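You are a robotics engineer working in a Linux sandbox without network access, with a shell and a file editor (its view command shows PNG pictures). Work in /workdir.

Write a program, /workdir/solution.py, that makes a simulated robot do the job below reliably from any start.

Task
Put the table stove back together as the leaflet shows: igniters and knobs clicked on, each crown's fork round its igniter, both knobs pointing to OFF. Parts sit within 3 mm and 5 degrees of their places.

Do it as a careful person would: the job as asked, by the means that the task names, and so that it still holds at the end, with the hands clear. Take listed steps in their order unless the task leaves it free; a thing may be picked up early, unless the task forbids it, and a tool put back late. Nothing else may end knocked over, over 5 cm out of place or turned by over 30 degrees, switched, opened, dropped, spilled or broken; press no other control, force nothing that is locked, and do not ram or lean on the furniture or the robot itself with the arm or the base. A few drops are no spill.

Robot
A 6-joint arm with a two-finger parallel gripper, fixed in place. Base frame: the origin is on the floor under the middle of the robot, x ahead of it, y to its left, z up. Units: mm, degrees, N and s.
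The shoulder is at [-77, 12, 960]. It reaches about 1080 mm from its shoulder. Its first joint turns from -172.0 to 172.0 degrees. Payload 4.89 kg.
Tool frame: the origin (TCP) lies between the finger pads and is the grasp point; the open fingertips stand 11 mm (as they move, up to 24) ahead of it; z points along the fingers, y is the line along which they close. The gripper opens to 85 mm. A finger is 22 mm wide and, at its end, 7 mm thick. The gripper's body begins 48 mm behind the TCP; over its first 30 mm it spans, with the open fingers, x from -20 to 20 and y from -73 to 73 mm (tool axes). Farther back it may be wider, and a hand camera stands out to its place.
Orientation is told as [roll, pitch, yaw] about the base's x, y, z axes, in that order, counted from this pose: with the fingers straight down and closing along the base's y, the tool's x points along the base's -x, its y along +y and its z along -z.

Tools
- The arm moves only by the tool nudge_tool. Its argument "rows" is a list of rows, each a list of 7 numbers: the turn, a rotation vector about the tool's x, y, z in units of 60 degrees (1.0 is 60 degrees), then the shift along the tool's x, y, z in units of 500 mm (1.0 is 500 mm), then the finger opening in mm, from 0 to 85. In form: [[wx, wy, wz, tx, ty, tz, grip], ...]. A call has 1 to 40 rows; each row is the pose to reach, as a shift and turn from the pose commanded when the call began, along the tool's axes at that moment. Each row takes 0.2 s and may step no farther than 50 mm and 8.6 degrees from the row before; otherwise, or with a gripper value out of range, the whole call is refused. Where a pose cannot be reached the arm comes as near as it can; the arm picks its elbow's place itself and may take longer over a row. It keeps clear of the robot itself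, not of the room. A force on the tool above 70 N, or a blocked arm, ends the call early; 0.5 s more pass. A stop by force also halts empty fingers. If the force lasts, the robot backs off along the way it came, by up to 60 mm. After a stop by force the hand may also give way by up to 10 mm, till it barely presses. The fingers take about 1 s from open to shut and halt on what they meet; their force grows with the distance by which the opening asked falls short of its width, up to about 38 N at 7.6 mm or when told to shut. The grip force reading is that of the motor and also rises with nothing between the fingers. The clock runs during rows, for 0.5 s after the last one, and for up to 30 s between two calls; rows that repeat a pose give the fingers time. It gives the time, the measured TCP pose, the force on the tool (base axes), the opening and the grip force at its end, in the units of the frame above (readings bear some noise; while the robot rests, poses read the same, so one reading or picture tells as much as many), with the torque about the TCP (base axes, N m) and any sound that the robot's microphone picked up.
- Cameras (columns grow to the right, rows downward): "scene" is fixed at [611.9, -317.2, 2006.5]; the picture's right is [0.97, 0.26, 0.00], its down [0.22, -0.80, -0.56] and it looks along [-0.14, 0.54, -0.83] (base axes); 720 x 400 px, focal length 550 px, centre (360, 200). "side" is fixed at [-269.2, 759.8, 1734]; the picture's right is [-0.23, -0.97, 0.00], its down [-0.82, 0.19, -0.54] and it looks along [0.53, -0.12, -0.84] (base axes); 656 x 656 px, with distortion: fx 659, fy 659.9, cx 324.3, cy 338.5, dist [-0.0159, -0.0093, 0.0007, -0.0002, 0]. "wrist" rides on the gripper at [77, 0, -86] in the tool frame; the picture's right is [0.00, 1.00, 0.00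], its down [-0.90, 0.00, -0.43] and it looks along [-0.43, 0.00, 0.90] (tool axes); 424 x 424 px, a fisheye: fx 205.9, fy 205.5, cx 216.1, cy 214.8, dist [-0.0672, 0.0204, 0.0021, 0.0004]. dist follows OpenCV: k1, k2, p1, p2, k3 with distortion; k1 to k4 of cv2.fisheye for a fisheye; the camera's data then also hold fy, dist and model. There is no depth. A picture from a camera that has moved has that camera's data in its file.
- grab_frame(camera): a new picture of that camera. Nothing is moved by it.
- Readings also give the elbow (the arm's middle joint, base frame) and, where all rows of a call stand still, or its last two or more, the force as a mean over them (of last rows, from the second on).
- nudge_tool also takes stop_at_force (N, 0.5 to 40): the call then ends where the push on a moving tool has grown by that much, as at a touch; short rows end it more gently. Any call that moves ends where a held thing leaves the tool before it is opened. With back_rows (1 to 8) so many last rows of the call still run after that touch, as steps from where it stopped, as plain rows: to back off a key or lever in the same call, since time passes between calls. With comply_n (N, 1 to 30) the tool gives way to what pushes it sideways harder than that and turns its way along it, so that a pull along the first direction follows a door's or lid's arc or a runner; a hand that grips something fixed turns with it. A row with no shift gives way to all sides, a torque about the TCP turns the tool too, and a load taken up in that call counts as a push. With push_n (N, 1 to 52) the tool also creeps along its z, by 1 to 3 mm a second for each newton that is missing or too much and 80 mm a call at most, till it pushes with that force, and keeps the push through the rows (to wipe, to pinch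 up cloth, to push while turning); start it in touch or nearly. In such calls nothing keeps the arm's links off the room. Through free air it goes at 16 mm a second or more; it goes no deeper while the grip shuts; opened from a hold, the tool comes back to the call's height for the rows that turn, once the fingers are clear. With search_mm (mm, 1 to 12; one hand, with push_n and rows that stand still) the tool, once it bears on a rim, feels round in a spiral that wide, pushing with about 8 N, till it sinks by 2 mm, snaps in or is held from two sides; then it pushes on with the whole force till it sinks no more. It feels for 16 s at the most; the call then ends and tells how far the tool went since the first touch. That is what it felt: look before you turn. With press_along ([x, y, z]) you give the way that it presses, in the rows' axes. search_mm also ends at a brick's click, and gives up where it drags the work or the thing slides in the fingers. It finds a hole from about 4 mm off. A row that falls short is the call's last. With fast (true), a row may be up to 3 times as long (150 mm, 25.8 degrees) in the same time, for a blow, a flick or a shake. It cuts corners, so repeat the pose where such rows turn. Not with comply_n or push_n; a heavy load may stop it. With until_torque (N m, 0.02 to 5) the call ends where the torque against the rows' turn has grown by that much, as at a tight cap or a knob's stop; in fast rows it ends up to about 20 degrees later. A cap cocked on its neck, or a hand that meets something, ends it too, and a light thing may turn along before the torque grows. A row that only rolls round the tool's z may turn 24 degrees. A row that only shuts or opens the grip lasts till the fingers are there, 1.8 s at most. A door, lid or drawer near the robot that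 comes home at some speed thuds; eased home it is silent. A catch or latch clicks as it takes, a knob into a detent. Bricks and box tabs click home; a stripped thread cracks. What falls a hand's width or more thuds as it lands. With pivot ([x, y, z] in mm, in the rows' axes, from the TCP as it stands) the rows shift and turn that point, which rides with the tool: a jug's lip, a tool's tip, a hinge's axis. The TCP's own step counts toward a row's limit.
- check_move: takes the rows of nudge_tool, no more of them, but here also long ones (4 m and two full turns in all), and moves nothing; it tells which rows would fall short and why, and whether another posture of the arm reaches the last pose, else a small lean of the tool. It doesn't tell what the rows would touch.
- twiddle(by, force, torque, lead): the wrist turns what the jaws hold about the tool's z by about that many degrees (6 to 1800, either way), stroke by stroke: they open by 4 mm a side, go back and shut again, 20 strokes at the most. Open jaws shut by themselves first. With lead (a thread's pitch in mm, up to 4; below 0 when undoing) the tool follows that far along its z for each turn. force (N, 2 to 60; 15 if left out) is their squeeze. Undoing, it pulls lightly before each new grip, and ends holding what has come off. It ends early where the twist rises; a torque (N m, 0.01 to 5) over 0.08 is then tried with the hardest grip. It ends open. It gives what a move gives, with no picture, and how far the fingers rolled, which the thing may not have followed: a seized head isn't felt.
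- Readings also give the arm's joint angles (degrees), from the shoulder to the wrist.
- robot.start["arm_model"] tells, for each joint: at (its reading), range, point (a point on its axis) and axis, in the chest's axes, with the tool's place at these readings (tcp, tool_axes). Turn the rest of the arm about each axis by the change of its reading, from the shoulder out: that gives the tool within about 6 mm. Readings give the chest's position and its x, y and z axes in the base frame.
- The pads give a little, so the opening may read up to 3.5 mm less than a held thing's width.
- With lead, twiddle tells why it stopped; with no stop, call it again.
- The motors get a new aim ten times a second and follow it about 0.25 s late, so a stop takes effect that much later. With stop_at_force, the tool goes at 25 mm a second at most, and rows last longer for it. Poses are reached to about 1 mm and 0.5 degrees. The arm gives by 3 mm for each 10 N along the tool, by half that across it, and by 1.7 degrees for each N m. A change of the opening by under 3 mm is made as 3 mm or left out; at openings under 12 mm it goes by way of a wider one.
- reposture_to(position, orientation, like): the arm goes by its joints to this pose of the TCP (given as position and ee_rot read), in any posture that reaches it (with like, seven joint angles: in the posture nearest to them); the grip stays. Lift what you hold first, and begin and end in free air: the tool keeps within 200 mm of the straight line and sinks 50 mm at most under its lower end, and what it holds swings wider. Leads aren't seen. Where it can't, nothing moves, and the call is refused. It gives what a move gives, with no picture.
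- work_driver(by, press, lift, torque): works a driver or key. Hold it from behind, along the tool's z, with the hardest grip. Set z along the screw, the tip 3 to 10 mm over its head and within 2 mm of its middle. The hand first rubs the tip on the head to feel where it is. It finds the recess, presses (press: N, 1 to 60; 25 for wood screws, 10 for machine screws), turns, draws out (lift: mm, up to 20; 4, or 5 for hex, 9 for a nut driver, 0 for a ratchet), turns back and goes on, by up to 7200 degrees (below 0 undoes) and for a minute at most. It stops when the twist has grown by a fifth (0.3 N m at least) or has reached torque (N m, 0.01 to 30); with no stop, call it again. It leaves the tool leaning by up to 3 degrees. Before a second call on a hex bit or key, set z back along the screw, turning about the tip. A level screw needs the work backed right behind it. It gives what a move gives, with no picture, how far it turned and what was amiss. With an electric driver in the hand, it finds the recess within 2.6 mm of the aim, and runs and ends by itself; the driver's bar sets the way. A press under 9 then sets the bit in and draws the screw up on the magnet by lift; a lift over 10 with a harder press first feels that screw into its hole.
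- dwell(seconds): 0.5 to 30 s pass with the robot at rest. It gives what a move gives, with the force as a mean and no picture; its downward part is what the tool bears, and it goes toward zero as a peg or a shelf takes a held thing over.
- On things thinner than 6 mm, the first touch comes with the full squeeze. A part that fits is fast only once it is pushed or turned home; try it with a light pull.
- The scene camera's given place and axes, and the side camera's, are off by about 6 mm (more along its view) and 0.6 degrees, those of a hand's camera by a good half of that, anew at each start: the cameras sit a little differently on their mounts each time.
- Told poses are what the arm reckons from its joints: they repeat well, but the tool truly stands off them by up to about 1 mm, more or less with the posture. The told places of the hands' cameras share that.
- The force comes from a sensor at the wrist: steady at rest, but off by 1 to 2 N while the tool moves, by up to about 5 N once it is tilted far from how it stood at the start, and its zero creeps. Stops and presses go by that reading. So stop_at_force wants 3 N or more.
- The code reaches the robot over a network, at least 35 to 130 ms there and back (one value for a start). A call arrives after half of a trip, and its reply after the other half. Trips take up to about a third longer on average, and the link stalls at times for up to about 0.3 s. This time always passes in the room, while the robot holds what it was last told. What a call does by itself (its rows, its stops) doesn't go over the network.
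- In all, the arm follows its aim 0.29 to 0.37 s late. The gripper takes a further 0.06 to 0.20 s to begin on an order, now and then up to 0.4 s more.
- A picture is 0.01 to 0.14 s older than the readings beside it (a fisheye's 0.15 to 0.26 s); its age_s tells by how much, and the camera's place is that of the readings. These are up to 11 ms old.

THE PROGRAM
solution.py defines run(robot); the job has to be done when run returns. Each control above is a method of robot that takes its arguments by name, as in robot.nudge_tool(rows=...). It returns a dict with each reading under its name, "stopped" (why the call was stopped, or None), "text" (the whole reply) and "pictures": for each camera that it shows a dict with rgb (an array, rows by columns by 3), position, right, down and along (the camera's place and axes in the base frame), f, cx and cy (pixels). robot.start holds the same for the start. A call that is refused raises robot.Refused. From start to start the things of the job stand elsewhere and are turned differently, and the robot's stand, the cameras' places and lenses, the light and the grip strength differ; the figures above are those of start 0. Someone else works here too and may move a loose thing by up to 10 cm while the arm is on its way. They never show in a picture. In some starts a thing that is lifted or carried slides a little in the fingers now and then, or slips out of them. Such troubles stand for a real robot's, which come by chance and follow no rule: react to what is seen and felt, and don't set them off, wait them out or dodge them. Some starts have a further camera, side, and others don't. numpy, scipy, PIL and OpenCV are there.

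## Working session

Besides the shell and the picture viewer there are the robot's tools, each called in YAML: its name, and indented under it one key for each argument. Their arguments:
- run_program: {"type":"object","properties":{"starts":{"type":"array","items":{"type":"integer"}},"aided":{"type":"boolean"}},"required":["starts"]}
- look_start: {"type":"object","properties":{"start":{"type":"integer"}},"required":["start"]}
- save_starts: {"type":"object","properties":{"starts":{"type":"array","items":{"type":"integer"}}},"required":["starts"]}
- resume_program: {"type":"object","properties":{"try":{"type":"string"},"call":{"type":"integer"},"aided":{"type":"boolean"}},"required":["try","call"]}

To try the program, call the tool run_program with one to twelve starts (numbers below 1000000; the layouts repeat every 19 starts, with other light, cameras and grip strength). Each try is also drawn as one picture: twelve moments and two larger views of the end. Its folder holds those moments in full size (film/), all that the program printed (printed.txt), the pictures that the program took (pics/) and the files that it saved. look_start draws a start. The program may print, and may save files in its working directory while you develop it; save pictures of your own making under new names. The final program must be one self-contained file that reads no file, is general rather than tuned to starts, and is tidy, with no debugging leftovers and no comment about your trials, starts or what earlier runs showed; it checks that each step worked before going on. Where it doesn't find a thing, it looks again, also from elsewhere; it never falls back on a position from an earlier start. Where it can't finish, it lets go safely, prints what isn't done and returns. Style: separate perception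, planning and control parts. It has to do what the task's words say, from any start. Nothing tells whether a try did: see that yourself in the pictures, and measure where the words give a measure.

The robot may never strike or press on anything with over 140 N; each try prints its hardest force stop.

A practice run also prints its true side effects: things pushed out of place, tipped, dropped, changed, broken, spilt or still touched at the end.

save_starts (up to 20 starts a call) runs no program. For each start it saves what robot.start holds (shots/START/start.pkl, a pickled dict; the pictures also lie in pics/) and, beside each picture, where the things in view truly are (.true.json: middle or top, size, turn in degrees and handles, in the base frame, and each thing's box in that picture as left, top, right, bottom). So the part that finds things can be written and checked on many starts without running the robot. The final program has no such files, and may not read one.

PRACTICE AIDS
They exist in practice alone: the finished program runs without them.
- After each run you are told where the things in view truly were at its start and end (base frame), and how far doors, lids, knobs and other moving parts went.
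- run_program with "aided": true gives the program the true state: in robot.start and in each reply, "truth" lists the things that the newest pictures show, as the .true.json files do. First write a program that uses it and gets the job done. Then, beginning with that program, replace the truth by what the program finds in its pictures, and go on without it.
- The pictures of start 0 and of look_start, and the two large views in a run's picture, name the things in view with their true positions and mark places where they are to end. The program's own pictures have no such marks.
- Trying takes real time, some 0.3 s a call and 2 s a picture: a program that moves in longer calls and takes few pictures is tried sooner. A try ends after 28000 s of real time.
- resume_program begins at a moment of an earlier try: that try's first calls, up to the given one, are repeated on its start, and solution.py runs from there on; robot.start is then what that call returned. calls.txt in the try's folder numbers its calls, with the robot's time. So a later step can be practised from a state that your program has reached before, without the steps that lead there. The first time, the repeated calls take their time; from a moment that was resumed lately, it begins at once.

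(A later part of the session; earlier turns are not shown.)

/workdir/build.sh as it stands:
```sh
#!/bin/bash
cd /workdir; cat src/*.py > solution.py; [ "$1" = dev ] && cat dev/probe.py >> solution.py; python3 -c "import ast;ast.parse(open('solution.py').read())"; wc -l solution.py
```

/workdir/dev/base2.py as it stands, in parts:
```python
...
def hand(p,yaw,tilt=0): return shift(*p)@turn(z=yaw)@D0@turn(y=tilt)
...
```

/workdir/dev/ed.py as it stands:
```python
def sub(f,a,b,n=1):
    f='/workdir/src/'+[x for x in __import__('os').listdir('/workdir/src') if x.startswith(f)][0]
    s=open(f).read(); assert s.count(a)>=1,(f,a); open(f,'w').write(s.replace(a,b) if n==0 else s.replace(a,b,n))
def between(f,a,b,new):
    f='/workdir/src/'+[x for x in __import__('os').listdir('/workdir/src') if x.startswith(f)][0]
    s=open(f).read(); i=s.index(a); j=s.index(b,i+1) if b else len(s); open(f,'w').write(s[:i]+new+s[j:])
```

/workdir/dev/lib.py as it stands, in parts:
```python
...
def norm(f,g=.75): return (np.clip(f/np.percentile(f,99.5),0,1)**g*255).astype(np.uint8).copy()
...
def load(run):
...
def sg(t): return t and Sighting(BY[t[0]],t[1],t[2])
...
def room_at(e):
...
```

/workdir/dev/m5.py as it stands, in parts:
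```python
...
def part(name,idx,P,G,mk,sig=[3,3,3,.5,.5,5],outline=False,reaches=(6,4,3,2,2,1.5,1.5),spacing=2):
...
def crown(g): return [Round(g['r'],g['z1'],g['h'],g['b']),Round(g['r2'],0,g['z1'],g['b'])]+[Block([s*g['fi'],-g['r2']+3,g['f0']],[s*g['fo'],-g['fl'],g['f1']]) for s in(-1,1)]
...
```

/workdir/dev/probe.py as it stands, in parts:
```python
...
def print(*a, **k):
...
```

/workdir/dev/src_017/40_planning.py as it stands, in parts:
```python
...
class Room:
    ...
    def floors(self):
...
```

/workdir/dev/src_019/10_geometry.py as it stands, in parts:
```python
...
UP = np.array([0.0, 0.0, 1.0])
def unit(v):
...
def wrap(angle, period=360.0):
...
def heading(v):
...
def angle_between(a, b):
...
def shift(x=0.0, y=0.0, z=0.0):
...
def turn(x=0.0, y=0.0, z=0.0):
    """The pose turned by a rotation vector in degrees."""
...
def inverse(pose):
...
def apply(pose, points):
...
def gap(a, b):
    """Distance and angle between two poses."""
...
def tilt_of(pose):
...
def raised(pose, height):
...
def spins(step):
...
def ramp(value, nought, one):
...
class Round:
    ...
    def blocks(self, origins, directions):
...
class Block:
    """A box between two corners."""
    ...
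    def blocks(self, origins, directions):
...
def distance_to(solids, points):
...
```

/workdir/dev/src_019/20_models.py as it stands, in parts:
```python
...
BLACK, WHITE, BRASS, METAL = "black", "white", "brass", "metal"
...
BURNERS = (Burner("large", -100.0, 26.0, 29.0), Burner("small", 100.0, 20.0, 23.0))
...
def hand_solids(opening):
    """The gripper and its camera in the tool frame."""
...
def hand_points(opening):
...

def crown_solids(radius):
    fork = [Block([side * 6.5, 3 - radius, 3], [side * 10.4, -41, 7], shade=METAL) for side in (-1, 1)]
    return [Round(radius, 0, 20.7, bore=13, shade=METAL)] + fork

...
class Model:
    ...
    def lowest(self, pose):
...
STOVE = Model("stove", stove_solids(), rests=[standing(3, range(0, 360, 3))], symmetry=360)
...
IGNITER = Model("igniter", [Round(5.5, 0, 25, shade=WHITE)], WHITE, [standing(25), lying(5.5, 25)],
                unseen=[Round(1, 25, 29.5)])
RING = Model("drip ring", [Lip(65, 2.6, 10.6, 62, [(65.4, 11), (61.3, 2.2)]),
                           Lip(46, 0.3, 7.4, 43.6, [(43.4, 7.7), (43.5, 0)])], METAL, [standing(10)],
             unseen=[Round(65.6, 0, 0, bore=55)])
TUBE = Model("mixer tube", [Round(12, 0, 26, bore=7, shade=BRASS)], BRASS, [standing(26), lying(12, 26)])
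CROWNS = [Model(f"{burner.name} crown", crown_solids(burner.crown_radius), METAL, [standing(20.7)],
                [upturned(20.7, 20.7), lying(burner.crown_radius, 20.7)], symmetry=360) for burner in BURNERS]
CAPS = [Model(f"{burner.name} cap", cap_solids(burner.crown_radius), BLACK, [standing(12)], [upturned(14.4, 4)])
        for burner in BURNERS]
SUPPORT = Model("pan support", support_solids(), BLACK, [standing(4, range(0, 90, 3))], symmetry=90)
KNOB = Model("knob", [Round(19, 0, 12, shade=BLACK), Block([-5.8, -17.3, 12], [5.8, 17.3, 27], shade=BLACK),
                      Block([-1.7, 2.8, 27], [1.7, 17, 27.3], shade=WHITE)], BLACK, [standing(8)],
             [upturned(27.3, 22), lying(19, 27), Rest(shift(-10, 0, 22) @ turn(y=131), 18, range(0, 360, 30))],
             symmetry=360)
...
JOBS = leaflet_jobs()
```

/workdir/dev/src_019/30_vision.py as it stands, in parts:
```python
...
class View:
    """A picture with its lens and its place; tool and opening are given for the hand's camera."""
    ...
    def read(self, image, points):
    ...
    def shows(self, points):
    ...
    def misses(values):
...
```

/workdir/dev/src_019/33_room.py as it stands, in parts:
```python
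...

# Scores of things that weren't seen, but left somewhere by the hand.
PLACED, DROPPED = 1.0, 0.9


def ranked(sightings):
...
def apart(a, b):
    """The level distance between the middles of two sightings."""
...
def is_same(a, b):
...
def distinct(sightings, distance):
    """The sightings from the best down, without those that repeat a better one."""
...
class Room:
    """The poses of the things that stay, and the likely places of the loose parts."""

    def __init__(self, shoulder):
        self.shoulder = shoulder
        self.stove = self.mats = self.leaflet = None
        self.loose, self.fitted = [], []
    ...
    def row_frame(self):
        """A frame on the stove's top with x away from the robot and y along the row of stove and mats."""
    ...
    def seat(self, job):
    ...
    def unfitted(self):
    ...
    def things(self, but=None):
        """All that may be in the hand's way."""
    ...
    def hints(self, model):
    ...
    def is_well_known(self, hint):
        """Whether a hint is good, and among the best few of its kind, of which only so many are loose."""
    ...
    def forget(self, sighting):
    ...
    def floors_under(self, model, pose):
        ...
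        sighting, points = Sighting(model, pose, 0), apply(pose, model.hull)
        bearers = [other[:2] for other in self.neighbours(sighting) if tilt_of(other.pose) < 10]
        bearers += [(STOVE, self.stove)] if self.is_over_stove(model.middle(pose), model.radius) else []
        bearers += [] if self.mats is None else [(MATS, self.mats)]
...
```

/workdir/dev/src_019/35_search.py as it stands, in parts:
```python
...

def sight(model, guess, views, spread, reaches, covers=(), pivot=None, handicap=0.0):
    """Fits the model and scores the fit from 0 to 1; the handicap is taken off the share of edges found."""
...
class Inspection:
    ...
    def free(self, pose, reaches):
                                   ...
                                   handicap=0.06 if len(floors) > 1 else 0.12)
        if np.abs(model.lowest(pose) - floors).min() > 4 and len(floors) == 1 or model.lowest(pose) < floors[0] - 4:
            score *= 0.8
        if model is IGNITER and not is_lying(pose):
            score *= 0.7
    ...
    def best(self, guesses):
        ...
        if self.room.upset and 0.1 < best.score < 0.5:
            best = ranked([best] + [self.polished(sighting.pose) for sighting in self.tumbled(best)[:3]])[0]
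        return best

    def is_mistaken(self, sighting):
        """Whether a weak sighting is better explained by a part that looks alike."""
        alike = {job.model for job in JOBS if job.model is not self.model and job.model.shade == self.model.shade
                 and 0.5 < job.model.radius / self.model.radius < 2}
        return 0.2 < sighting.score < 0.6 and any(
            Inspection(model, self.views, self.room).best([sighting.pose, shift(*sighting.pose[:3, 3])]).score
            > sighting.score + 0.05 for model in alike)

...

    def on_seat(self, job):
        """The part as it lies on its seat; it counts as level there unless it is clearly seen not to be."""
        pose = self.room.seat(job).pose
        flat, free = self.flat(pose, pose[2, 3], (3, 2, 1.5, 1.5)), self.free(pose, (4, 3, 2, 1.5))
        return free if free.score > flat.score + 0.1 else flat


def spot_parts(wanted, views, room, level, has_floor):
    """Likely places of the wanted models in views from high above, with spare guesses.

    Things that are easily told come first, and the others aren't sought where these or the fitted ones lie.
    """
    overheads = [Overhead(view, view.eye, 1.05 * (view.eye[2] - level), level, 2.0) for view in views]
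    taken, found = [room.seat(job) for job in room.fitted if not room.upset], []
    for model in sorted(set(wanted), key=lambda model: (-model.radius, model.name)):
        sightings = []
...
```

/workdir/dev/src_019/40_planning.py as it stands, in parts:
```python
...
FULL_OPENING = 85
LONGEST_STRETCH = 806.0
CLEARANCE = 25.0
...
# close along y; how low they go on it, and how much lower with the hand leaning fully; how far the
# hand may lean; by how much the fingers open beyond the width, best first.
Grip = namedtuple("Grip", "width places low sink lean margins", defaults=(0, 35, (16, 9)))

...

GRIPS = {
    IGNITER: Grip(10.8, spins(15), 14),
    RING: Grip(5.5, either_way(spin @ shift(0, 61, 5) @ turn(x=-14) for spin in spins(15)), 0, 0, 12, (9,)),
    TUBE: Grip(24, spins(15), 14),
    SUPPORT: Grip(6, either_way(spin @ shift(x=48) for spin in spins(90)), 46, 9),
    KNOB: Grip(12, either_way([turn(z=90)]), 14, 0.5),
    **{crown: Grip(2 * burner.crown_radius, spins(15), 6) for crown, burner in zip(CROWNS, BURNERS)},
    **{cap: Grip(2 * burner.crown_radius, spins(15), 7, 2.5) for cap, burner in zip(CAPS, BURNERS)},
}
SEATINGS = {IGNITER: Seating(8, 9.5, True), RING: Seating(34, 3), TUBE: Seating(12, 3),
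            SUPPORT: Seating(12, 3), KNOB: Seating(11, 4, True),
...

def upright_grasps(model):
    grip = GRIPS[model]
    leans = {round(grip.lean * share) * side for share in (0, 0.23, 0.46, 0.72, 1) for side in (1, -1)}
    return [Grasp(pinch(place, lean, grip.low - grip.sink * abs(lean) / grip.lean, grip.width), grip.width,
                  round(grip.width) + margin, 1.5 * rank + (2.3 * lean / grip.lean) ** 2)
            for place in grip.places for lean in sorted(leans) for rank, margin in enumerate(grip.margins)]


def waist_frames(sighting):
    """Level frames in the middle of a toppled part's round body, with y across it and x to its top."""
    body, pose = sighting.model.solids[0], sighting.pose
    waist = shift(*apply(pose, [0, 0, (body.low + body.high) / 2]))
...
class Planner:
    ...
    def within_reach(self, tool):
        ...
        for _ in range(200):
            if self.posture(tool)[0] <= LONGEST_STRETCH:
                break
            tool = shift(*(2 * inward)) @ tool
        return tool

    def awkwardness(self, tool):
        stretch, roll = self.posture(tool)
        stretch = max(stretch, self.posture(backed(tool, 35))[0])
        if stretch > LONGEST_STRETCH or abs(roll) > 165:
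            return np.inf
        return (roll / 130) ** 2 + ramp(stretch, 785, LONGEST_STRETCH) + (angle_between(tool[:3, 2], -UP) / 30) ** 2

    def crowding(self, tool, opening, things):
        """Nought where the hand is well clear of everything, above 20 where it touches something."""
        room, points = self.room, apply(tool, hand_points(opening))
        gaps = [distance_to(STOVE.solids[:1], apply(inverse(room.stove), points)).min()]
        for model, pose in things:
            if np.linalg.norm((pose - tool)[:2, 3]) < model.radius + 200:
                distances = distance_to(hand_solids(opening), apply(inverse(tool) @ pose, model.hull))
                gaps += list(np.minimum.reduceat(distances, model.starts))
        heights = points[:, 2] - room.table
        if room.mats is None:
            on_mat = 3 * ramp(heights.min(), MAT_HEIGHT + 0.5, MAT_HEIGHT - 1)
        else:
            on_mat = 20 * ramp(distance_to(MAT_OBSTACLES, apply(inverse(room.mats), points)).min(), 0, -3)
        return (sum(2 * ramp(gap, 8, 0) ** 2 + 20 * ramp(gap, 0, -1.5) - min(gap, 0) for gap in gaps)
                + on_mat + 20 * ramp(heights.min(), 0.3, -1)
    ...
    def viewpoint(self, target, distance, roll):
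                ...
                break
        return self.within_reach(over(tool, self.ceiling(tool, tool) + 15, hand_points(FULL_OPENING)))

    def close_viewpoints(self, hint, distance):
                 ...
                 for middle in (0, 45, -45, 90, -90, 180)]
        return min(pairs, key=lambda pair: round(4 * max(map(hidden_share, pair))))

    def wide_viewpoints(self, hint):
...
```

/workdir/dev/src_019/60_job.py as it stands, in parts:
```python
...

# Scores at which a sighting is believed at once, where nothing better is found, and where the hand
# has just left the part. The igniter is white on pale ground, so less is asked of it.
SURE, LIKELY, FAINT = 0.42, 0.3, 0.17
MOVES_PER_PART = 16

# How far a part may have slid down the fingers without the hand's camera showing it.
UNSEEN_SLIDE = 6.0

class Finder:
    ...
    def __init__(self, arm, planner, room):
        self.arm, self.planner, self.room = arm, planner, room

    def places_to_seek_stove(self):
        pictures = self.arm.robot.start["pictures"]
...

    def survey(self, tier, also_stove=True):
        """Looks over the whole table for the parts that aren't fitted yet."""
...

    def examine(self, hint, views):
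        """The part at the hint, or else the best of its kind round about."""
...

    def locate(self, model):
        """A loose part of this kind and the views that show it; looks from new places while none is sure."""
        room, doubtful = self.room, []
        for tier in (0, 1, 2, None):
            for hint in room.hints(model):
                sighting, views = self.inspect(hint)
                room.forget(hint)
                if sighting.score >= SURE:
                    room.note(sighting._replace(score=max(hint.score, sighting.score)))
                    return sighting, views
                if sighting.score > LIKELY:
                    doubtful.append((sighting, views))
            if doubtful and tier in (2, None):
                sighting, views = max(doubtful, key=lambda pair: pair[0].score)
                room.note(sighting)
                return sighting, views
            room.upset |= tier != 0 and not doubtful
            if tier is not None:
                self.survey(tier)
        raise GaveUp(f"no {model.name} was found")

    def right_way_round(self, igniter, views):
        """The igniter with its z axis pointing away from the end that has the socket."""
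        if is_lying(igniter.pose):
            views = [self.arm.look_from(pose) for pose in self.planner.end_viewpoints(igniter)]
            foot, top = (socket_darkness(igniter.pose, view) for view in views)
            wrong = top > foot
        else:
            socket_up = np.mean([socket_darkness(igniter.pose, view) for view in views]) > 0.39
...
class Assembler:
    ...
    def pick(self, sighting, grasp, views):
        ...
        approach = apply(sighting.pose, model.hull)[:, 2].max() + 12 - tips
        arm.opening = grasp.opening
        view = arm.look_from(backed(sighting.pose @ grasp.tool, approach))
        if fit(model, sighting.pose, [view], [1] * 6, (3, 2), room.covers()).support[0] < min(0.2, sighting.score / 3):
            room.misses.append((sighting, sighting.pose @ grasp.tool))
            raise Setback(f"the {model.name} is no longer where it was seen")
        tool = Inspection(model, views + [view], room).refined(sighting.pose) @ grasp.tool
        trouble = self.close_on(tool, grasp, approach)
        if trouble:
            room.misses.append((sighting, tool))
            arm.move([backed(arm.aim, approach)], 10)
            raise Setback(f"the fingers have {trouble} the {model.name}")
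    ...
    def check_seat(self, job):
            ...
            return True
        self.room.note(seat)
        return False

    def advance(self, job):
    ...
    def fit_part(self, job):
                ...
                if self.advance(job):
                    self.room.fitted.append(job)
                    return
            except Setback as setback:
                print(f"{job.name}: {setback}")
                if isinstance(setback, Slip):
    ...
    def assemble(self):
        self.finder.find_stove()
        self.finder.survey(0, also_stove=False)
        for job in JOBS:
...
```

```bash
cd /workdir && python3 - <<'E'
import pickle,itertools
o=pickle.load(open('runs/020_start72/reach.pkl','rb'))
print(o[0][6][:300], [k for k in o[0][7]])
for k,g in itertools.groupby(o,key=lambda x:x[:4]):
    g=list(g); bad=[x for x in g if 'short by' in x[6]]
    b=bad[0] if bad else None
    print(k, ('r %d stretch %.0f '%(b[4],b[5][0])+b[6][b[6].find('(row'):][:62]) if b else 'ok to %.0f'%g[-1][5][0])
E
```

```text
every row is in reach ['stopped', 'every row is in reach', 'truth']
(-12, 775, -15, 0) ok to 167
(-12, 775, -15, 90) ok to 167
(-12, 775, -15, -90) ok to 167
(-12, 775, -15, 160) r 380 stretch 333 (row 3: joint 6 at its end (1 is at the shoulder); short by 40
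(-12, 775, 0, 0) r 260 stretch 135 (row 3: the arm would meet the robot's body; short by 34.0 mm 
(-12, 775, 0, 90) r 260 stretch 135 (row 3: the arm would meet the robot's body; short by 34.0 mm 
(-12, 775, 0, -90) r 260 stretch 135 (row 3: the arm would meet the robot's body; short by 34.0 mm 
(-12, 775, 0, 160) r 420 stretch 303 (row 2: joint 6 at its end (1 is at the shoulder); short by 3.
(-12, 775, 12, 0) r 320 stretch 140 (row 3: the arm would meet the robot's body; short by 25.0 mm 
(-12, 775, 12, 90) r 320 stretch 140 (row 3: the arm would meet the robot's body; short by 24.0 mm 
(-12, 775, 12, -90) r 320 stretch 140 (row 3: the arm would meet the robot's body; short by 25.0 mm 
(-12, 775, 12, 160) r 420 stretch 248 (row 2: joint 6 at its end (1 is at the shoulder); short by 5.
(-12, 775, 25, 0) r 380 stretch 151 (row 3: the arm would meet the robot's body; short by 26.0 mm 
(-12, 775, 25, 90) r 380 stretch 151 (row 3: the arm would meet the robot's body; short by 26.0 mm 
(-12, 775, 25, -90) r 380 stretch 151 (row 3: the arm would meet the robot's body; short by 26.0 mm 
(-12, 775, 25, 160) r 420 stretch 196 (row 2: joint 6 at its end (1 is at the shoulder); short by 6.
(-12, 840, -15, 0) ok to 204
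(-12, 840, -15, 90) ok to 204
(-12, 840, -15, -90) ok to 204
(-12, 840, -15, 160) r 380 stretch 353 (row 3: joint 6 at its end (1 is at the shoulder); short by 40
(-12, 840, 0, 0) r 220 stretch 143 (row 3: the arm would meet the robot's body; short by 14.0 mm 
(-12, 840, 0, 90) r 220 stretch 143 (row 3: the arm would meet the robot's body; short by 14.0 mm 
(-12, 840, 0, -90) r 220 stretch 143 (row 3: the arm would meet the robot's body; short by 14.0 mm 
(-12, 840, 0, 160) r 420 stretch 322 (row 2: joint 6 at its end (1 is at the shoulder); short by 3.
(-12, 840, 12, 0) r 280 stretch 133 (row 3: the arm would meet the robot's body; short by 26.0 mm 
(-12, 840, 12, 90) r 280 stretch 133 (row 3: the arm would meet the robot's body; short by 26.0 mm 
(-12, 840, 12, -90) r 280 stretch 133 (row 3: the arm would meet the robot's body; short by 26.0 mm 
(-12, 840, 12, 160) r 420 stretch 265 (row 2: joint 6 at its end (1 is at the shoulder); short by 4.
(-12, 840, 25, 0) r 360 stretch 141 (row 3: the arm would meet the robot's body; short by 14.0 mm 
(-12, 840, 25, 90) r 360 stretch 141 (row 3: the arm would meet the robot's body; short by 14.0 mm 
(-12, 840, 25, -90) r 360 stretch 141 (row 3: the arm would meet the robot's body; short by 14.0 mm 
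(-12, 840, 25, 160) r 420 stretch 205 (row 2: joint 6 at its end (1 is at the shoulder); short by 5.
(25, 775, -15, 0) ok to 167
(25, 775, -15, 90) ok to 167
(25, 775, -15, -90) ok to 167
(25, 775, -15, 160) r 420 stretch 374 (row 2: joint 6 at its end (1 is at the shoulder); short by 11
(25, 775, 0, 0) r 260 stretch 135 (row 3: the arm would meet the robot's body; short by 34.0 mm 
(25, 775, 0, 90) r 260 stretch 135 (row 3: the arm would meet the robot's body; short by 34.0 mm 
(25, 775, 0, -90) r 260 stretch 135 (row 3: the arm would meet the robot's body; short by 34.0 mm 
(25, 775, 0, 160) r 420 stretch 303 (row 2: joint 6 at its end (1 is at the shoulder); short by 7.
(25, 775, 12, 0) r 320 stretch 140 (row 3: the arm would meet the robot's body; short by 25.0 mm 
(25, 775, 12, 90) r 320 stretch 140 (row 3: the arm would meet the robot's body; short by 25.0 mm 
(25, 775, 12, -90) r 320 stretch 140 (row 3: the arm would meet the robot's body; short by 25.0 mm 
(25, 775, 12, 160) r 420 stretch 248 (row 2: joint 6 at its end (1 is at the shoulder); short by 4.
(25, 775, 25, 0) r 380 stretch 151 (row 3: the arm would meet the robot's body; short by 28.0 mm 
(25, 775, 25, 90) r 380 stretch 151 (row 3: the arm would meet the robot's body; short by 28.0 mm 
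(25, 775, 25, -90) r 380 stretch 151 (row 3: the arm would meet the robot's body; short by 28.0 mm 
(25, 775, 25, 160) r 420 stretch 196 (row 3: joint 6 at its end (1 is at the shoulder); short by 40
(25, 840, -15, 0) ok to 204
(25, 840, -15, 90) ok to 204
(25, 840, -15, -90) ok to 204
(25, 840, -15, 160) r 420 stretch 392 (row 2: joint 6 at its end (1 is at the shoulder); short by 10
(25, 840, 0, 0) r 220 stretch 143 (row 3: the arm would meet the robot's body; short by 14.0 mm 
(25, 840, 0, 90) r 220 stretch 143 (row 3: the arm would meet the robot's body; short by 14.0 mm 
(25, 840, 0, -90) r 220 stretch 143 (row 3: the arm would meet the robot's body; short by 14.0 mm 
(25, 840, 0, 160) r 420 stretch 322 (row 2: joint 6 at its end (1 is at the shoulder); short by 6.
(25, 840, 12, 0) r 280 stretch 133 (row 3: the arm would meet the robot's body; short by 28.0 mm 
(25, 840, 12, 90) r 280 stretch 133 (row 3: the arm would meet the robot's body; short by 28.0 mm 
(25, 840, 12, -90) r 280 stretch 133 (row 3: the arm would meet the robot's body; short by 28.0 mm 
(25, 840, 12, 160) r 420 stretch 265 (row 2: joint 6 at its end (1 is at the shoulder); short by 4.
(25, 840, 25, 0) r 360 stretch 141 (row 3: the arm would meet the robot's body; short by 15.0 mm 
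(25, 840, 25, 90) r 360 stretch 141 (row 3: the arm would meet the robot's body; short by 15.0 mm 
(25, 840, 25, -90) r 360 stretch 141 (row 3: the arm would meet the robot's body; short by 15.0 mm 
(25, 840, 25, 160) r 420 stretch 205 (row 3: joint 6 at its end (1 is at the shoulder); short by 40
```

```bash
cd /workdir && cat > dev/e20.py <<'E'
exec(open('/workdir/dev/ed.py').read())
# ---- models
sub('20','''def crown_solids(radius):
    fork = [Block([side * 6.5, 3 - radius, 3], [side * 10.4, -41, 7], shade=METAL) for side in (-1, 1)]''','''def crown_solids(radius):
    """The body and the two prongs of the fork."""
    fork = [Block([side * 6.5, 3 - radius, 3], [side * 10.4, -41, 7], shade=METAL) for side in (-1, 1)]''')
# ---- room
sub('33','''# Scores of things that weren't seen, but left somewhere by the hand.
PLACED, DROPPED = 1.0, 0.9
''','''# Scores at which a sighting is believed at once, where nothing better is found, and where the hand
# has just left the part.
SURE, LIKELY, FAINT = 0.42, 0.3, 0.17

# Scores of things that weren't seen, but left somewhere by the hand.
PLACED, DROPPED = 1.0, 0.9
''')
sub('33','''    """The poses of the things that stay, and the likely places of the loose parts."""
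''','''    """The poses of the things that stay, and the likely places of the loose parts.

    While the room is upset, the part that is being fitted may lie any way up and on top of others.
    """
''')
sub('33','''for other in self.neighbours(sighting) if tilt_of(other.pose) < 10]''','''for other in self.neighbours(sighting)
                   if tilt_of(other.pose) < 10 and other.model is not IGNITER]''')
# ---- search
sub('35','''def sight(model,''','''def fork_turn(crown, views):
    """A crown's pose turned to where its prongs show best, as two bright ridges, and whether they show clearly."""
    (body, *prongs), angles = crown.model.solids, np.arange(0, 360, 2)
    lines = np.add.outer([(prong.low[0] + prong.high[0]) / 2 for prong in prongs],
                         1j * np.linspace(-body.radius - 1, prongs[0].low[1] + 1.5, 8))
    places = np.array([np.multiply.outer(np.exp(1j * np.radians(angles)), lines + side) for side in (-4, 0, 4)])
    points = np.column_stack([places.real.ravel(), places.imag.ravel(), np.full(places.size, prongs[0].top - 0.5)])
    world, ridges = apply(crown.pose, points), 0
    for view in views:
        seen = view.shows(world) & ~body.blocks(points, unit(apply(inverse(crown.pose), view.eye) - points))
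        left, middle, right = np.log(view.read(view.image, world).mean(1) + 10).reshape(places.shape)
        ridge = np.tanh((middle - (left + right) / 2 - abs(left - right) / 4) / 0.08)
        ridges += (ridge * seen.reshape(places.shape).all(0)).mean(-1)
    clarity = ridges.min(1)
    return crown.pose @ turn(z=angles[clarity.argmax()]), clarity.max() > 0.28 * np.sqrt(len(views))


def sight(model,''')
sub('35','''        if np.abs(model.lowest(pose) - floors).min() > 4 and len(floors) == 1 or model.lowest(pose) < floors[0] - 4:
            score *= 0.8
''','''        astray = max(floors[0] - model.lowest(pose), model.lowest(pose) - floors[-1])
        if astray > 4:
            score *= 0.8 * ramp(astray, 20, 6)
''')
sub('35','''for sighting in self.tumbled(best)[:3]])[0]
        return best
''','''for sighting in self.tumbled(best)[:3]])[0]
        return self.with_fork(best) if self.model in CROWNS and tilt_of(best.pose) < 45 else best

    def with_fork(self, crown):
        """The crown turned by its fork; it stays in doubt unless that shows clearly."""
        pose, clear = fork_turn(crown, self.views)
        turned = self.polished(pose)
        score = max(crown.score, turned.score)
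        return turned._replace(score=score if clear else min(score, (SURE + LIKELY) / 2))
''')
between('35','    def on_seat(self, job):','\n\ndef spot_parts','''    def on_seat(self, job):
        """The part as it lies on its seat; it counts as level there unless it is clearly seen not to be."""
        pose, reaches = self.room.seat(job).pose, (3, 2, 1.5, 1.5)
        flat = ranked(self.flat(guess, pose[2, 3], reaches) for guess in self.turns(pose, 180)[:1 + (job.model is KNOB)])[0]
        free = self.free(flat.pose, (4, 3, 2, 1.5))
        sighting = free if free.score > flat.score + 0.1 else flat
        if job.model in CROWNS:
            pose, clear = fork_turn(sighting, self.views)
            return self.flat(pose, pose[2, 3], reaches) if clear else sighting
        return sighting
''')
sub('35','''    Things that are easily told come first, and the others aren't sought where these or the fitted ones lie.
''','''    Things that are easily told come first, and the others aren't sought where these or known ones lie.
''')
sub('35','''    taken, found = [room.seat(job) for job in room.fitted if not room.upset], []
''','''    known = [room.seat(job) for job in room.fitted] + list(filter(room.is_well_known, room.loose))
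    taken, found = [] if room.upset else known, []
''')
# ---- planning
sub('40','LONGEST_STRETCH = 806.0','SHORTEST_STRETCH, LONGEST_STRETCH = 175.0, 806.0')
sub('40','''            if self.posture(tool)[0] <= LONGEST_STRETCH:
                break
            tool = shift(*(2 * inward)) @ tool
''','''            stretch = self.posture(tool)[0]
            if SHORTEST_STRETCH <= stretch <= LONGEST_STRETCH:
                break
            tool = shift(*(np.copysign(2, stretch - SHORTEST_STRETCH) * inward)) @ tool
''')
between('40','    def awkwardness(self, tool):','        heights = points[:, 2] - room.table','''    def awkwardness(self, tool):
        stretch, roll = self.posture(tool)
        shortest, longest = sorted([stretch, self.posture(backed(tool, 35))[0]])
        if shortest < SHORTEST_STRETCH or longest > LONGEST_STRETCH or abs(roll) > 165:
            return np.inf
        strain = ramp(shortest, SHORTEST_STRETCH + 30, SHORTEST_STRETCH) + ramp(longest, 785, LONGEST_STRETCH)
        return strain + (roll / 130) ** 2 + (angle_between(tool[:3, 2], -UP) / 30) ** 2

    def gaps(self, tool, opening, things):
        """The distances from the hand to the stove's body and to each solid of the things near it."""
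        gaps = [distance_to(STOVE.solids[:1], apply(inverse(self.room.stove) @ tool, hand_points(opening))).min()]
        for model, pose in things:
            if np.linalg.norm((pose - tool)[:2, 3]) < model.radius + 200:
                distances = distance_to(hand_solids(opening), apply(inverse(tool) @ pose, model.hull))
                gaps += list(np.minimum.reduceat(distances, model.starts))
        return gaps

    def crowding(self, tool, opening, things):
        """Nought where the hand is well clear of everything, above 20 where it touches something."""
        room, points, gaps = self.room, apply(tool, hand_points(opening)), self.gaps(tool, opening, things)
''')
sub('40','''# hand may lean; by how much the fingers open beyond the width, best first.
Grip = namedtuple("Grip", "width places low sink lean margins", defaults=(0, 35, (16, 9)))''','''# hand may lean; by how much the fingers open beyond the width, best first; how much it is disliked.
Grip = namedtuple("Grip", "width places low sink lean margins cost", defaults=(0, 35, (16, 9), 0))''')
between('40','GRIPS = {','SEATINGS','''GRIPS = {
    IGNITER: [Grip(10.8, spins(15), 14)],
    RING: [Grip(5.5, either_way(spin @ shift(0, 61, 5) @ turn(x=-14) for spin in spins(15)), 0, 0, 12, (9,))],
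    TUBE: [Grip(24, spins(15), 14)],
    SUPPORT: [Grip(6, either_way(spin @ shift(x=48) for spin in spins(90)), 46, 9)],
    KNOB: [Grip(12, either_way([turn(z=90)]), 14, 0.5), Grip(38, spins(15), 4, 1, cost=6)],
    **{crown: [Grip(2 * burner.crown_radius, spins(15), 6)] for crown, burner in zip(CROWNS, BURNERS)},
    **{cap: [Grip(2 * burner.crown_radius, spins(15), 7, 2.5)] for cap, burner in zip(CAPS, BURNERS)},
}
''')
between('40','def upright_grasps','\n\ndef waist_frames','''def upright_grasps(model):
    shares = (-1, -0.72, -0.46, -0.23, 0, 0.23, 0.46, 0.72, 1)
    return [Grasp(pinch(place, share * grip.lean, grip.low - grip.sink * abs(share), grip.width), grip.width,
                  round(grip.width) + margin, grip.cost + 1.5 * rank + (2.3 * share) ** 2)
            for grip in GRIPS[model] for place, share in product(grip.places, shares)
            for rank, margin in enumerate(grip.margins)]
''')
sub('40','''        return self.within_reach(over(tool, self.ceiling(tool, tool) + 15, hand_points(FULL_OPENING)))
''','''        tool = self.within_reach(over(tool, self.room.top + 15, hand_points(FULL_OPENING)))
        while min(self.gaps(tool, FULL_OPENING, self.room.things())) < CLEARANCE:
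            tool = self.within_reach(raised(tool, 10))
        return tool
''')
sub('40','''        return min(pairs, key=lambda pair: round(4 * max(map(hidden_share, pair))))
''','''        pairs = [pair for pair in pairs if all(abs(self.posture(tool)[1]) < 165 for tool in pair)]
        return min(pairs, key=lambda pair: round(4 * max(map(hidden_share, pair))))
''')
# ---- job
between('60','# Scores at which','\n# How far a part','''MOVES_PER_PART = 16
MOST_SURVEYS = 9
HINTS_PER_SURVEY = 6
''')
sub('60','''        self.arm, self.planner, self.room = arm, planner, room
''','''        self.arm, self.planner, self.room = arm, planner, room
        self.surveys = 0
''')
between('60','    def survey(self','    def examine','''    def survey(self, tier, model=None):
        """Looks over the whole table for the parts of one kind, or else beside the stove for all parts."""
        room = self.room
        views = self.views_from(self.planner.survey_viewpoints(tier))
        self.surveys += 1
        if room.mats is None:
            room.mats = spot_mats(views, room.row_frame(), room.stove)
        if room.leaflet is None:
            room.leaflet = spot_leaflet(views, room.row_frame(), room.stove)
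        wanted = [job.model for job in room.unfitted() if model in (None, job.model)]
        room.loose = [sighting for sighting in room.loose if sighting.model not in wanted]
        found = ranked(sighting for level, has_floor in levels(room)[:None if model else 1]
                       for sighting in spot_parts(wanted, views, room, level, has_floor))
        room.loose += distinct(found, 15)[:HINTS_PER_SURVEY] if model else found

''')
between('60','    def locate(self','    def right_way_round','''    def locate(self, model):
        """A loose part of this kind and the views that show it; looks from new places while none is sure.

        A doubtful one will do if it is near where one was known to be, or if two surveys show no better.
        """
        room, doubtful, will_do = self.room, [], False
        for tier in (0, 1, 2, None):
            for hint in room.hints(model):
                expected = room.is_well_known(hint)
                sighting, views = self.inspect(hint)
                room.forget(hint)
                if sighting.score >= SURE:
                    room.note(sighting._replace(score=max(hint.score, sighting.score)))
                    return sighting, views
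                if sighting.score > LIKELY:
                    doubtful.append((sighting, views))
                    will_do |= expected
            exhausted = tier is None or self.surveys >= MOST_SURVEYS
            if doubtful and (will_do or tier == 2 or exhausted):
                sighting, views = max(doubtful, key=lambda pair: pair[0].score)
                room.note(sighting)
                return sighting, views
            if exhausted:
                raise GaveUp(f"no {model.name} was found")
            room.upset |= tier > 0 and not doubtful
            self.survey(tier, model)

''')
sub('60','''        arm.opening = grasp.opening
        view =''','''        arm.opening = grasp.opening
        room.misses.append((sighting, sighting.pose @ grasp.tool))
        view =''')
sub('60','''            room.misses.append((sighting, sighting.pose @ grasp.tool))
            raise Setback(f"the {model.name} is no''','''            raise Setback(f"the {model.name} is no''')
sub('60','''        tool = Inspection(model, views + [view], room).refined(sighting.pose) @ grasp.tool
        trouble = self.close_on(tool, grasp, approach)
        if trouble:
            room.misses.append((sighting, tool))
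''','''        tool = Inspection(model, views + [view], room).refined(sighting.pose) @ grasp.tool
        trouble = self.close_on(tool, grasp, approach)
        if trouble:
''')
sub('60','''        self.room.note(seat)
        return False''','''        self.room.note(seat)
        self.room.upset = True
        return False''')
sub('60','''                    self.room.fitted.append(job)
                    return
''','''                    self.room.fitted.append(job)
                    self.room.upset = False
                    return
''')
sub('60','self.finder.survey(0, also_stove=False)','self.finder.survey(0)')
E
python3 dev/e20.py && sed -i 's/hook(Finder, .survey., lambda s, r, p, tier, \*\*k:/hook(Finder, "survey", lambda s, r, p, tier, *a, **k:/' dev/probe.py && ./build.sh dev && cd dev && cat > u7.py <<'E'
exec(open('lib.py').read())
D=pickle.load(open('turns.pkl','rb')); k=int(sys.argv[1])
for d in D[k::2]:
    V=[View(v['picture'],v['tool'],v['width'],d['mount']) for v in d['views']]; s=sg(d['result']); room=room_at(d['event']); I=Inspection(s.model,V,room)
    if d['kind']=='seat':
        job=min([j for j in JOBS if j.model is s.model],key=lambda j:apart(room.seat(j),s)); room.loose=[x for x in room.loose if not is_same(x,s)]
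        g=I.on_seat(job); ok=g.score>.2 and room.is_seated(job,g)
        if not ok or g.score<.4: print('seat',d['run'],s.model.name,ok,round(g.score,2),round(wrap(heading(g.pose[:3,0])-d['truth']['yaw']),1))
    elif s.model in CROWNS:
        g=I.with_fork(s); e=wrap(heading(g.pose[:3,0])-d['truth']['yaw'])
        if abs(e)>2 or g.score<.5: print('loose',d['run'],s.model.name,round(g.score,2),round(e,1))
E
(python3 u7.py 0 & python3 u7.py 1; wait)
```

```text
2069 solution.py
loose 015_start48 large crown 0.5 0.7
loose 017_start64 large crown 0.49 0.7
loose 018_start66 large crown 0.46 0.7
seat 019_start80 large crown False 0.53 -0.0
loose 019_start80 small crown 0.36 -2.2
```

```bash
cd /workdir && cat > dev/e21.py <<'E'
exec(open('/workdir/dev/ed.py').read())
between('35','    def on_seat(self, job):','\n\ndef spot_parts','''    def on_seat(self, job):
        """The part as it lies on its seat; it counts as level and rightly turned unless clearly seen not to be."""
        seat = self.room.seat(job).pose
        guesses = self.turns(seat, 180) if job.model is KNOB else [seat]
        flat = ranked(self.flat(guess, seat[2, 3], (3, 2, 1.5, 1.5)) for guess in guesses)[0]
        free = self.free(flat.pose, (4, 3, 2, 1.5))
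        sighting = free if free.score > flat.score + 0.1 else flat
        if job.model in CROWNS:
            turned, clear = fork_turn(sighting, self.views)
            if clear and gap(turned, sighting.pose)[1] > 7:
                return sighting._replace(pose=turned)
        return sighting
''')
between('40','''        tool = self.within_reach(over(tool, self.room.top + 15''','    def close_viewpoints','''        return self.within_reach(self.lowered(tool))

    def lowered(self, tool):
        """The pose as near to its height as the open hand can safely come down from above."""
        lowest, clear = (over(tool, level + 15, hand_points(FULL_OPENING))
                         for level in (self.room.top, self.ceiling(tool, tool)))
        while clear[2, 3] > lowest[2, 3] + 1:
            lower = raised(clear, max(-15, (lowest - clear)[2, 3]))
            if min(self.gaps(self.within_reach(lower), FULL_OPENING, self.room.things())) < CLEARANCE:
                break
            clear = lower
        return clear

''')
E
python3 dev/e21.py && ./build.sh dev && cd dev && (python3 t14.py "range(19,28)" & python3 t14.py "range(28,38)"; wait)
```

```text
2079 solution.py
19 iter:4/0* iter:8/12* ring:3/14 ring:3/14 tube:1/0 tube:1/0 rown:0/0 rown:0/0  cap:0/0  cap:0/0 port:0/3 port:0/0 knob:1/0 knob:1/0 34
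20 iter:1/8 iter:4/12* ring:3/14 ring:3/14 tube:1/0 tube:1/0 rown:0/0 rown:0/0  cap:0/0  cap:0/4 port:0/5 port:0/0 knob:1/11 knob:1/0 33
21 iter:19/18* iter:9/25* ring:3/14 ring:3/14 tube:2/8 tube:1/0 rown:0/0 rown:0/0  cap:0/0  cap:0/0 port:0/0 port:0/3 knob:1/0 knob:1/0 35
22 iter:2/0* iter:2/0* ring:3/14 ring:3/14 tube:1/0 tube:1/0 rown:0/0 rown:0/0  cap:1/0  cap:0/0 port:0/0 port:1/8 knob:1/0 knob:1/0 33
23 iter:3/12* iter:6/12* ring:3/14 ring:3/14 tube:1/0 tube:1/0 rown:0/0 rown:0/0  cap:1/7  cap:0/0 port:0/6 port:4/25 knob:1/4 knob:1/0 28
24 iter:2/0* iter:2/0* ring:3/14 ring:3/14 tube:1/0 tube:1/0 rown:0/0 rown:0/0  cap:5/25  cap:0/0 port:0/6 port:2/16 knob:1/0 knob:1/15 26
25 iter:2/0* iter:2/0* ring:3/14 ring:3/14 tube:1/0 tube:10/35* rown:0/0 rown:0/0  cap:0/0  cap:0/0 port:0/0 port:0/0 knob:1/16 knob:1/8 30
26 iter:2/0* iter:12/0* ring:3/14 ring:3/14 tube:2/8 tube:1/0 rown:0/0 rown:0/0  cap:0/0  cap:2/17 port:0/0 port:0/4 knob:1/0 knob:1/0 35
27 iter:8/14* iter:2/0* ring:3/14 ring:3/14 tube:1/0 tube:2/0 rown:0/0 rown:0/0  cap:4/6  cap:0/0 port:0/0 port:0/0 knob:1/0 knob:1/0 37
28 iter:15/28* iter:3/12* ring:3/14 ring:3/14 tube:1/0 tube:1/0 rown:0/0 rown:0/0  cap:4/7  cap:0/0 port:0/3 port:0/0 knob:4/16 knob:1/0 35
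29 iter:1/0 iter:2/0* ring:3/14 ring:3/14 tube:1/0 tube:1/0 rown:0/0 rown:0/0  cap:0/0  cap:0/0 port:0/4 port:0/0 knob:2/0 knob:2/12 35
30 iter:1/8 iter:12/7* ring:3/14 ring:3/14 tube:1/0 tube:1/0 rown:0/0 rown:0/0  cap:1/8  cap:0/0 port:0/0 port:0/8 knob:1/0 knob:1/0 36
31 iter:2/0* iter:3/12* ring:3/14 ring:3/14 tube:1/0 tube:1/0 rown:0/0 rown:0/0  cap:1/8  cap:0/0 port:0/0 port:5/25 knob:1/0 knob:2/8 32
32 iter:4/12* iter:4/14* ring:3/14 ring:3/14 tube:1/0 tube:1/0 rown:0/0 rown:0/0  cap:0/0  cap:0/0 port:0/0 port:0/0 knob:1/0 knob:1/0 33
33 iter:1/8 iter:4/0* ring:3/14 ring:3/14 tube:1/0 tube:1/0 rown:0/0 rown:0/0  cap:0/0  cap:0/0 port:0/3 port:0/0 knob:1/0 knob:1/7 36
34 iter:1/8 iter:2/0* ring:3/14 ring:3/14 tube:1/0 tube:1/0 rown:0/0 rown:0/0  cap:1/19  cap:0/0 port:0/0 port:0/0 knob:4/13 knob:1/2 36
35 iter:2/0* iter:3/12* ring:3/14 ring:3/14 tube:1/0 tube:1/0 rown:0/0 rown:0/0  cap:2/8  cap:0/0 port:0/3 port:2/16 knob:1/0 knob:8/8 31
36 iter:2/0* iter:6/7* ring:3/14 ring:3/14 tube:1/0 tube:1/0 rown:0/0 rown:0/0  cap:0/0  cap:0/0 port:0/0 port:0/0 knob:1/0 knob:1/0 33
37 iter:2/0* iter:2/0* ring:3/14 ring:3/14 tube:1/0 tube:2/8 rown:0/0 rown:0/0  cap:1/8  cap:2/22 port:0/4 port:1/8 knob:1/0 knob:1/0 26
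```

run_program:
  starts: [72,80,88]
  aided: true

```text
start 72: the program ran to its end; ended at 1069 s after 450 calls; force stops 0; side effects: none; picture: runs/021_start72/film.png
truly, at the start (base frame, mm): table stove middle [558.0, 160.0, 778.0], turned -90.0 degrees; drip ring middle [483.0, 570.0, 754.0], turned -90.0 degrees; mixer tube middle [489.0, 403.0, 761.0], turned 101.0 degrees; large burner crown middle [570.0, 430.0, 758.0], turned -90.0 degrees; large burner cap middle [740.0, 369.0, 752.0], turned -76.0 degrees; pan support middle [713.0, 557.0, 777.0], turned 175.0 degrees; drip ring middle [483.0, -250.0, 754.0], turned -90.0 degrees; mixer tube middle [498.0, -110.0, 761.0], turned -90.0 degrees; small burner crown middle [567.0, -110.0, 758.0], turned -90.0 degrees; small burner cap middle [693.0, -114.0, 756.0], turned 125.0 degrees; pan support middle [711.0, -267.0, 777.0], turned 101.0 degrees; igniter middle [648.0, 411.0, 753.0], turned 27.0 degrees; stove knob middle [397.0, 440.0, 760.0], turned -45.0 degrees; igniter middle [639.0, -105.0, 762.0], turned -90.0 degrees; stove knob middle [388.0, -67.0, 758.0], turned 35.0 degrees; blue drying board middle [573.0, -200.0, 748.0], turned -90.0 degrees
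truly, at the end (base frame, mm): table stove middle [558.0, 160.0, 778.0], turned -90.0 degrees; drip ring middle [594.0, 60.0, 806.0], turned -151.0 degrees; mixer tube middle [593.0, 260.0, 818.0], turned 52.0 degrees; large burner crown middle [588.0, 260.0, 827.0], turned -90.0 degrees; large burner cap middle [593.0, 260.0, 840.0], turned -111.0 degrees; pan support middle [593.0, 59.0, 829.0], turned 180.0 degrees; drip ring middle [594.0, 260.0, 806.0], turned -31.0 degrees; mixer tube middle [592.0, 59.0, 818.0], turned -82.0 degrees; small burner crown middle [584.0, 59.0, 827.0], turned -89.0 degrees; small burner cap middle [593.0, 60.0, 840.0], turned 125.0 degrees; pan support middle [593.0, 260.0, 829.0], turned 90.0 degrees; igniter middle [557.0, 60.0, 819.0], turned 176.0 degrees; stove knob middle [470.0, 60.0, 814.0], turned -90.0 degrees; igniter middle [557.0, 260.0, 819.0], turned -76.0 degrees; stove knob middle [470.0, 260.0, 814.0], turned -90.0 degrees; blue drying board middle [573.0, -200.0, 748.0], turned -90.0 degrees
The stove is assembled.

start 80: the program ran to its end; ended at 1347 s after 589 calls; force stops 0; side effects: none; picture: runs/021_start80/film.png
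truly, at the start (base frame, mm): table stove middle [529.0, 543.0, 778.0], turned -45.0 degrees; drip ring middle [186.0, 780.0, 754.0], turned -45.0 degrees; mixer tube middle [258.0, 842.0, 761.0], turned 75.0 degrees; large burner crown middle [359.0, 736.0, 758.0], turned -140.0 degrees; large burner cap middle [414.0, 811.0, 756.0], turned -139.0 degrees; pan support middle [370.0, 962.0, 777.0], turned 134.0 degrees; drip ring middle [766.0, 200.0, 754.0], turned -45.0 degrees; mixer tube middle [564.0, 286.0, 753.0], turned -40.0 degrees; small burner crown middle [701.0, 312.0, 758.0], turned 111.0 degrees; small burner cap middle [809.0, 441.0, 756.0], turned -139.0 degrees; pan support middle [956.0, 321.0, 776.0], turned 116.0 degrees; igniter middle [501.0, 815.0, 750.0], turned -11.0 degrees; stove knob middle [239.0, 602.0, 759.0], turned -116.0 degrees; igniter middle [840.0, 480.0, 753.0], turned -25.0 degrees; stove knob middle [631.0, 232.0, 761.0], turned 74.0 degrees; blue drying board middle [794.0, 299.0, 748.0], turned -45.0 degrees
truly, at the end (base frame, mm): table stove middle [529.0, 543.0, 778.0], turned -45.0 degrees; drip ring middle [625.0, 498.0, 806.0], turned -76.0 degrees; mixer tube middle [624.0, 498.0, 818.0], turned 30.0 degrees; large burner crown middle [479.0, 635.0, 827.0], turned -45.0 degrees; large burner cap middle [483.0, 639.0, 840.0], turned 177.0 degrees; pan support middle [625.0, 497.0, 829.0], turned 135.0 degrees; drip ring middle [483.0, 638.0, 806.0], turned -15.0 degrees; mixer tube middle [483.0, 639.0, 818.0], turned -26.0 degrees; small burner crown middle [618.0, 491.0, 827.0], turned -45.0 degrees; small burner cap middle [624.0, 497.0, 840.0], turned -125.0 degrees; pan support middle [483.0, 638.0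, 829.0], turned 135.0 degrees; igniter middle [599.0, 472.0, 819.0], turned -90.0 degrees; stove knob middle [396.0, 552.0, 814.0], turned -45.0 degrees; igniter middle [457.0, 613.0, 819.0], turned -162.0 degrees; stove knob middle [537.0, 410.0, 814.0], turned -45.0 degrees; blue drying board middle [794.0, 299.0, 748.0], turned -45.0 degrees
small burner's igniter: the fingers have met something beside the igniter
small burner's igniter: the fingers have met something beside the igniter
The stove is assembled.

start 88: the program ran to its end; ended at 1360 s after 582 calls; force stops 0; side effects: none; picture: runs/021_start88/film.png
truly, at the start (base frame, mm): table stove middle [423.0, 578.0, 778.0], turned -45.0 degrees; drip ring middle [80.0, 815.0, 754.0], turned -45.0 degrees; mixer tube middle [189.0, 727.0, 761.0], turned -45.0 degrees; large burner crown middle [268.0, 797.0, 758.0], turned -53.0 degrees; large burner cap middle [336.0, 873.0, 756.0], turned -45.0 degrees; pan support middle [249.0, 990.0, 777.0], turned 35.0 degrees; drip ring middle [633.0, 209.0, 754.0], turned 45.0 degrees; mixer tube middle [571.0, 345.0, 761.0], turned -45.0 degrees; small burner crown middle [620.0, 394.0, 758.0], turned -45.0 degrees; small burner cap middle [730.0, 473.0, 756.0], turned -21.0 degrees; pan support middle [805.0, 358.0, 777.0], turned 31.0 degrees; igniter middle [419.0, 853.0, 745.0], turned 125.0 degrees; stove knob middle [170.0, 672.0, 761.0], turned 35.0 degrees; igniter middle [654.0, 458.0, 753.0], turned -26.0 degrees; stove knob middle [530.0, 297.0, 761.0], turned -10.0 degrees
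truly, at the end (base frame, mm): table stove middle [423.0, 579.0, 778.0], turned -45.0 degrees; drip ring middle [519.0, 532.0, 806.0], turned -105.0 degrees; mixer tube middle [518.0, 533.0, 818.0], turned -67.0 degrees; large burner crown middle [372.0, 670.0, 827.0], turned -45.0 degrees; large burner cap middle [377.0, 675.0, 840.0], turned -60.0 degrees; pan support middle [518.0, 533.0, 829.0], turned 45.0 degrees; drip ring middle [377.0, 674.0, 806.0], turned 90.0 degrees; mixer tube middle [376.0, 674.0, 818.0], turned 6.0 degrees; small burner crown middle [512.0, 526.0, 827.0], turned -45.0 degrees; small burner cap middle [518.0, 533.0, 840.0], turned -7.0 degrees; pan support middle [377.0, 674.0, 829.0], turned 45.0 degrees; igniter middle [493.0, 507.0, 819.0], turned -57.0 degrees; stove knob middle [431.0, 446.0, 814.0], turned -45.0 degrees; igniter middle [351.0, 648.0, 819.0], turned -120.0 degrees; stove knob middle [290.0, 587.0, 814.0], turned -45.0 degrees; blue drying board middle [688.0, 335.0, 748.0], turned -45.0 degrees
small burner's drip ring: the drip ring has slipped out of the fingers
large burner's cap: the large cap has slipped out of the fingers
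small burner's cap: the small cap is no longer where it was seen
small burner's pan support: the pan support has slipped out of the fingers
The stove is assembled.
```

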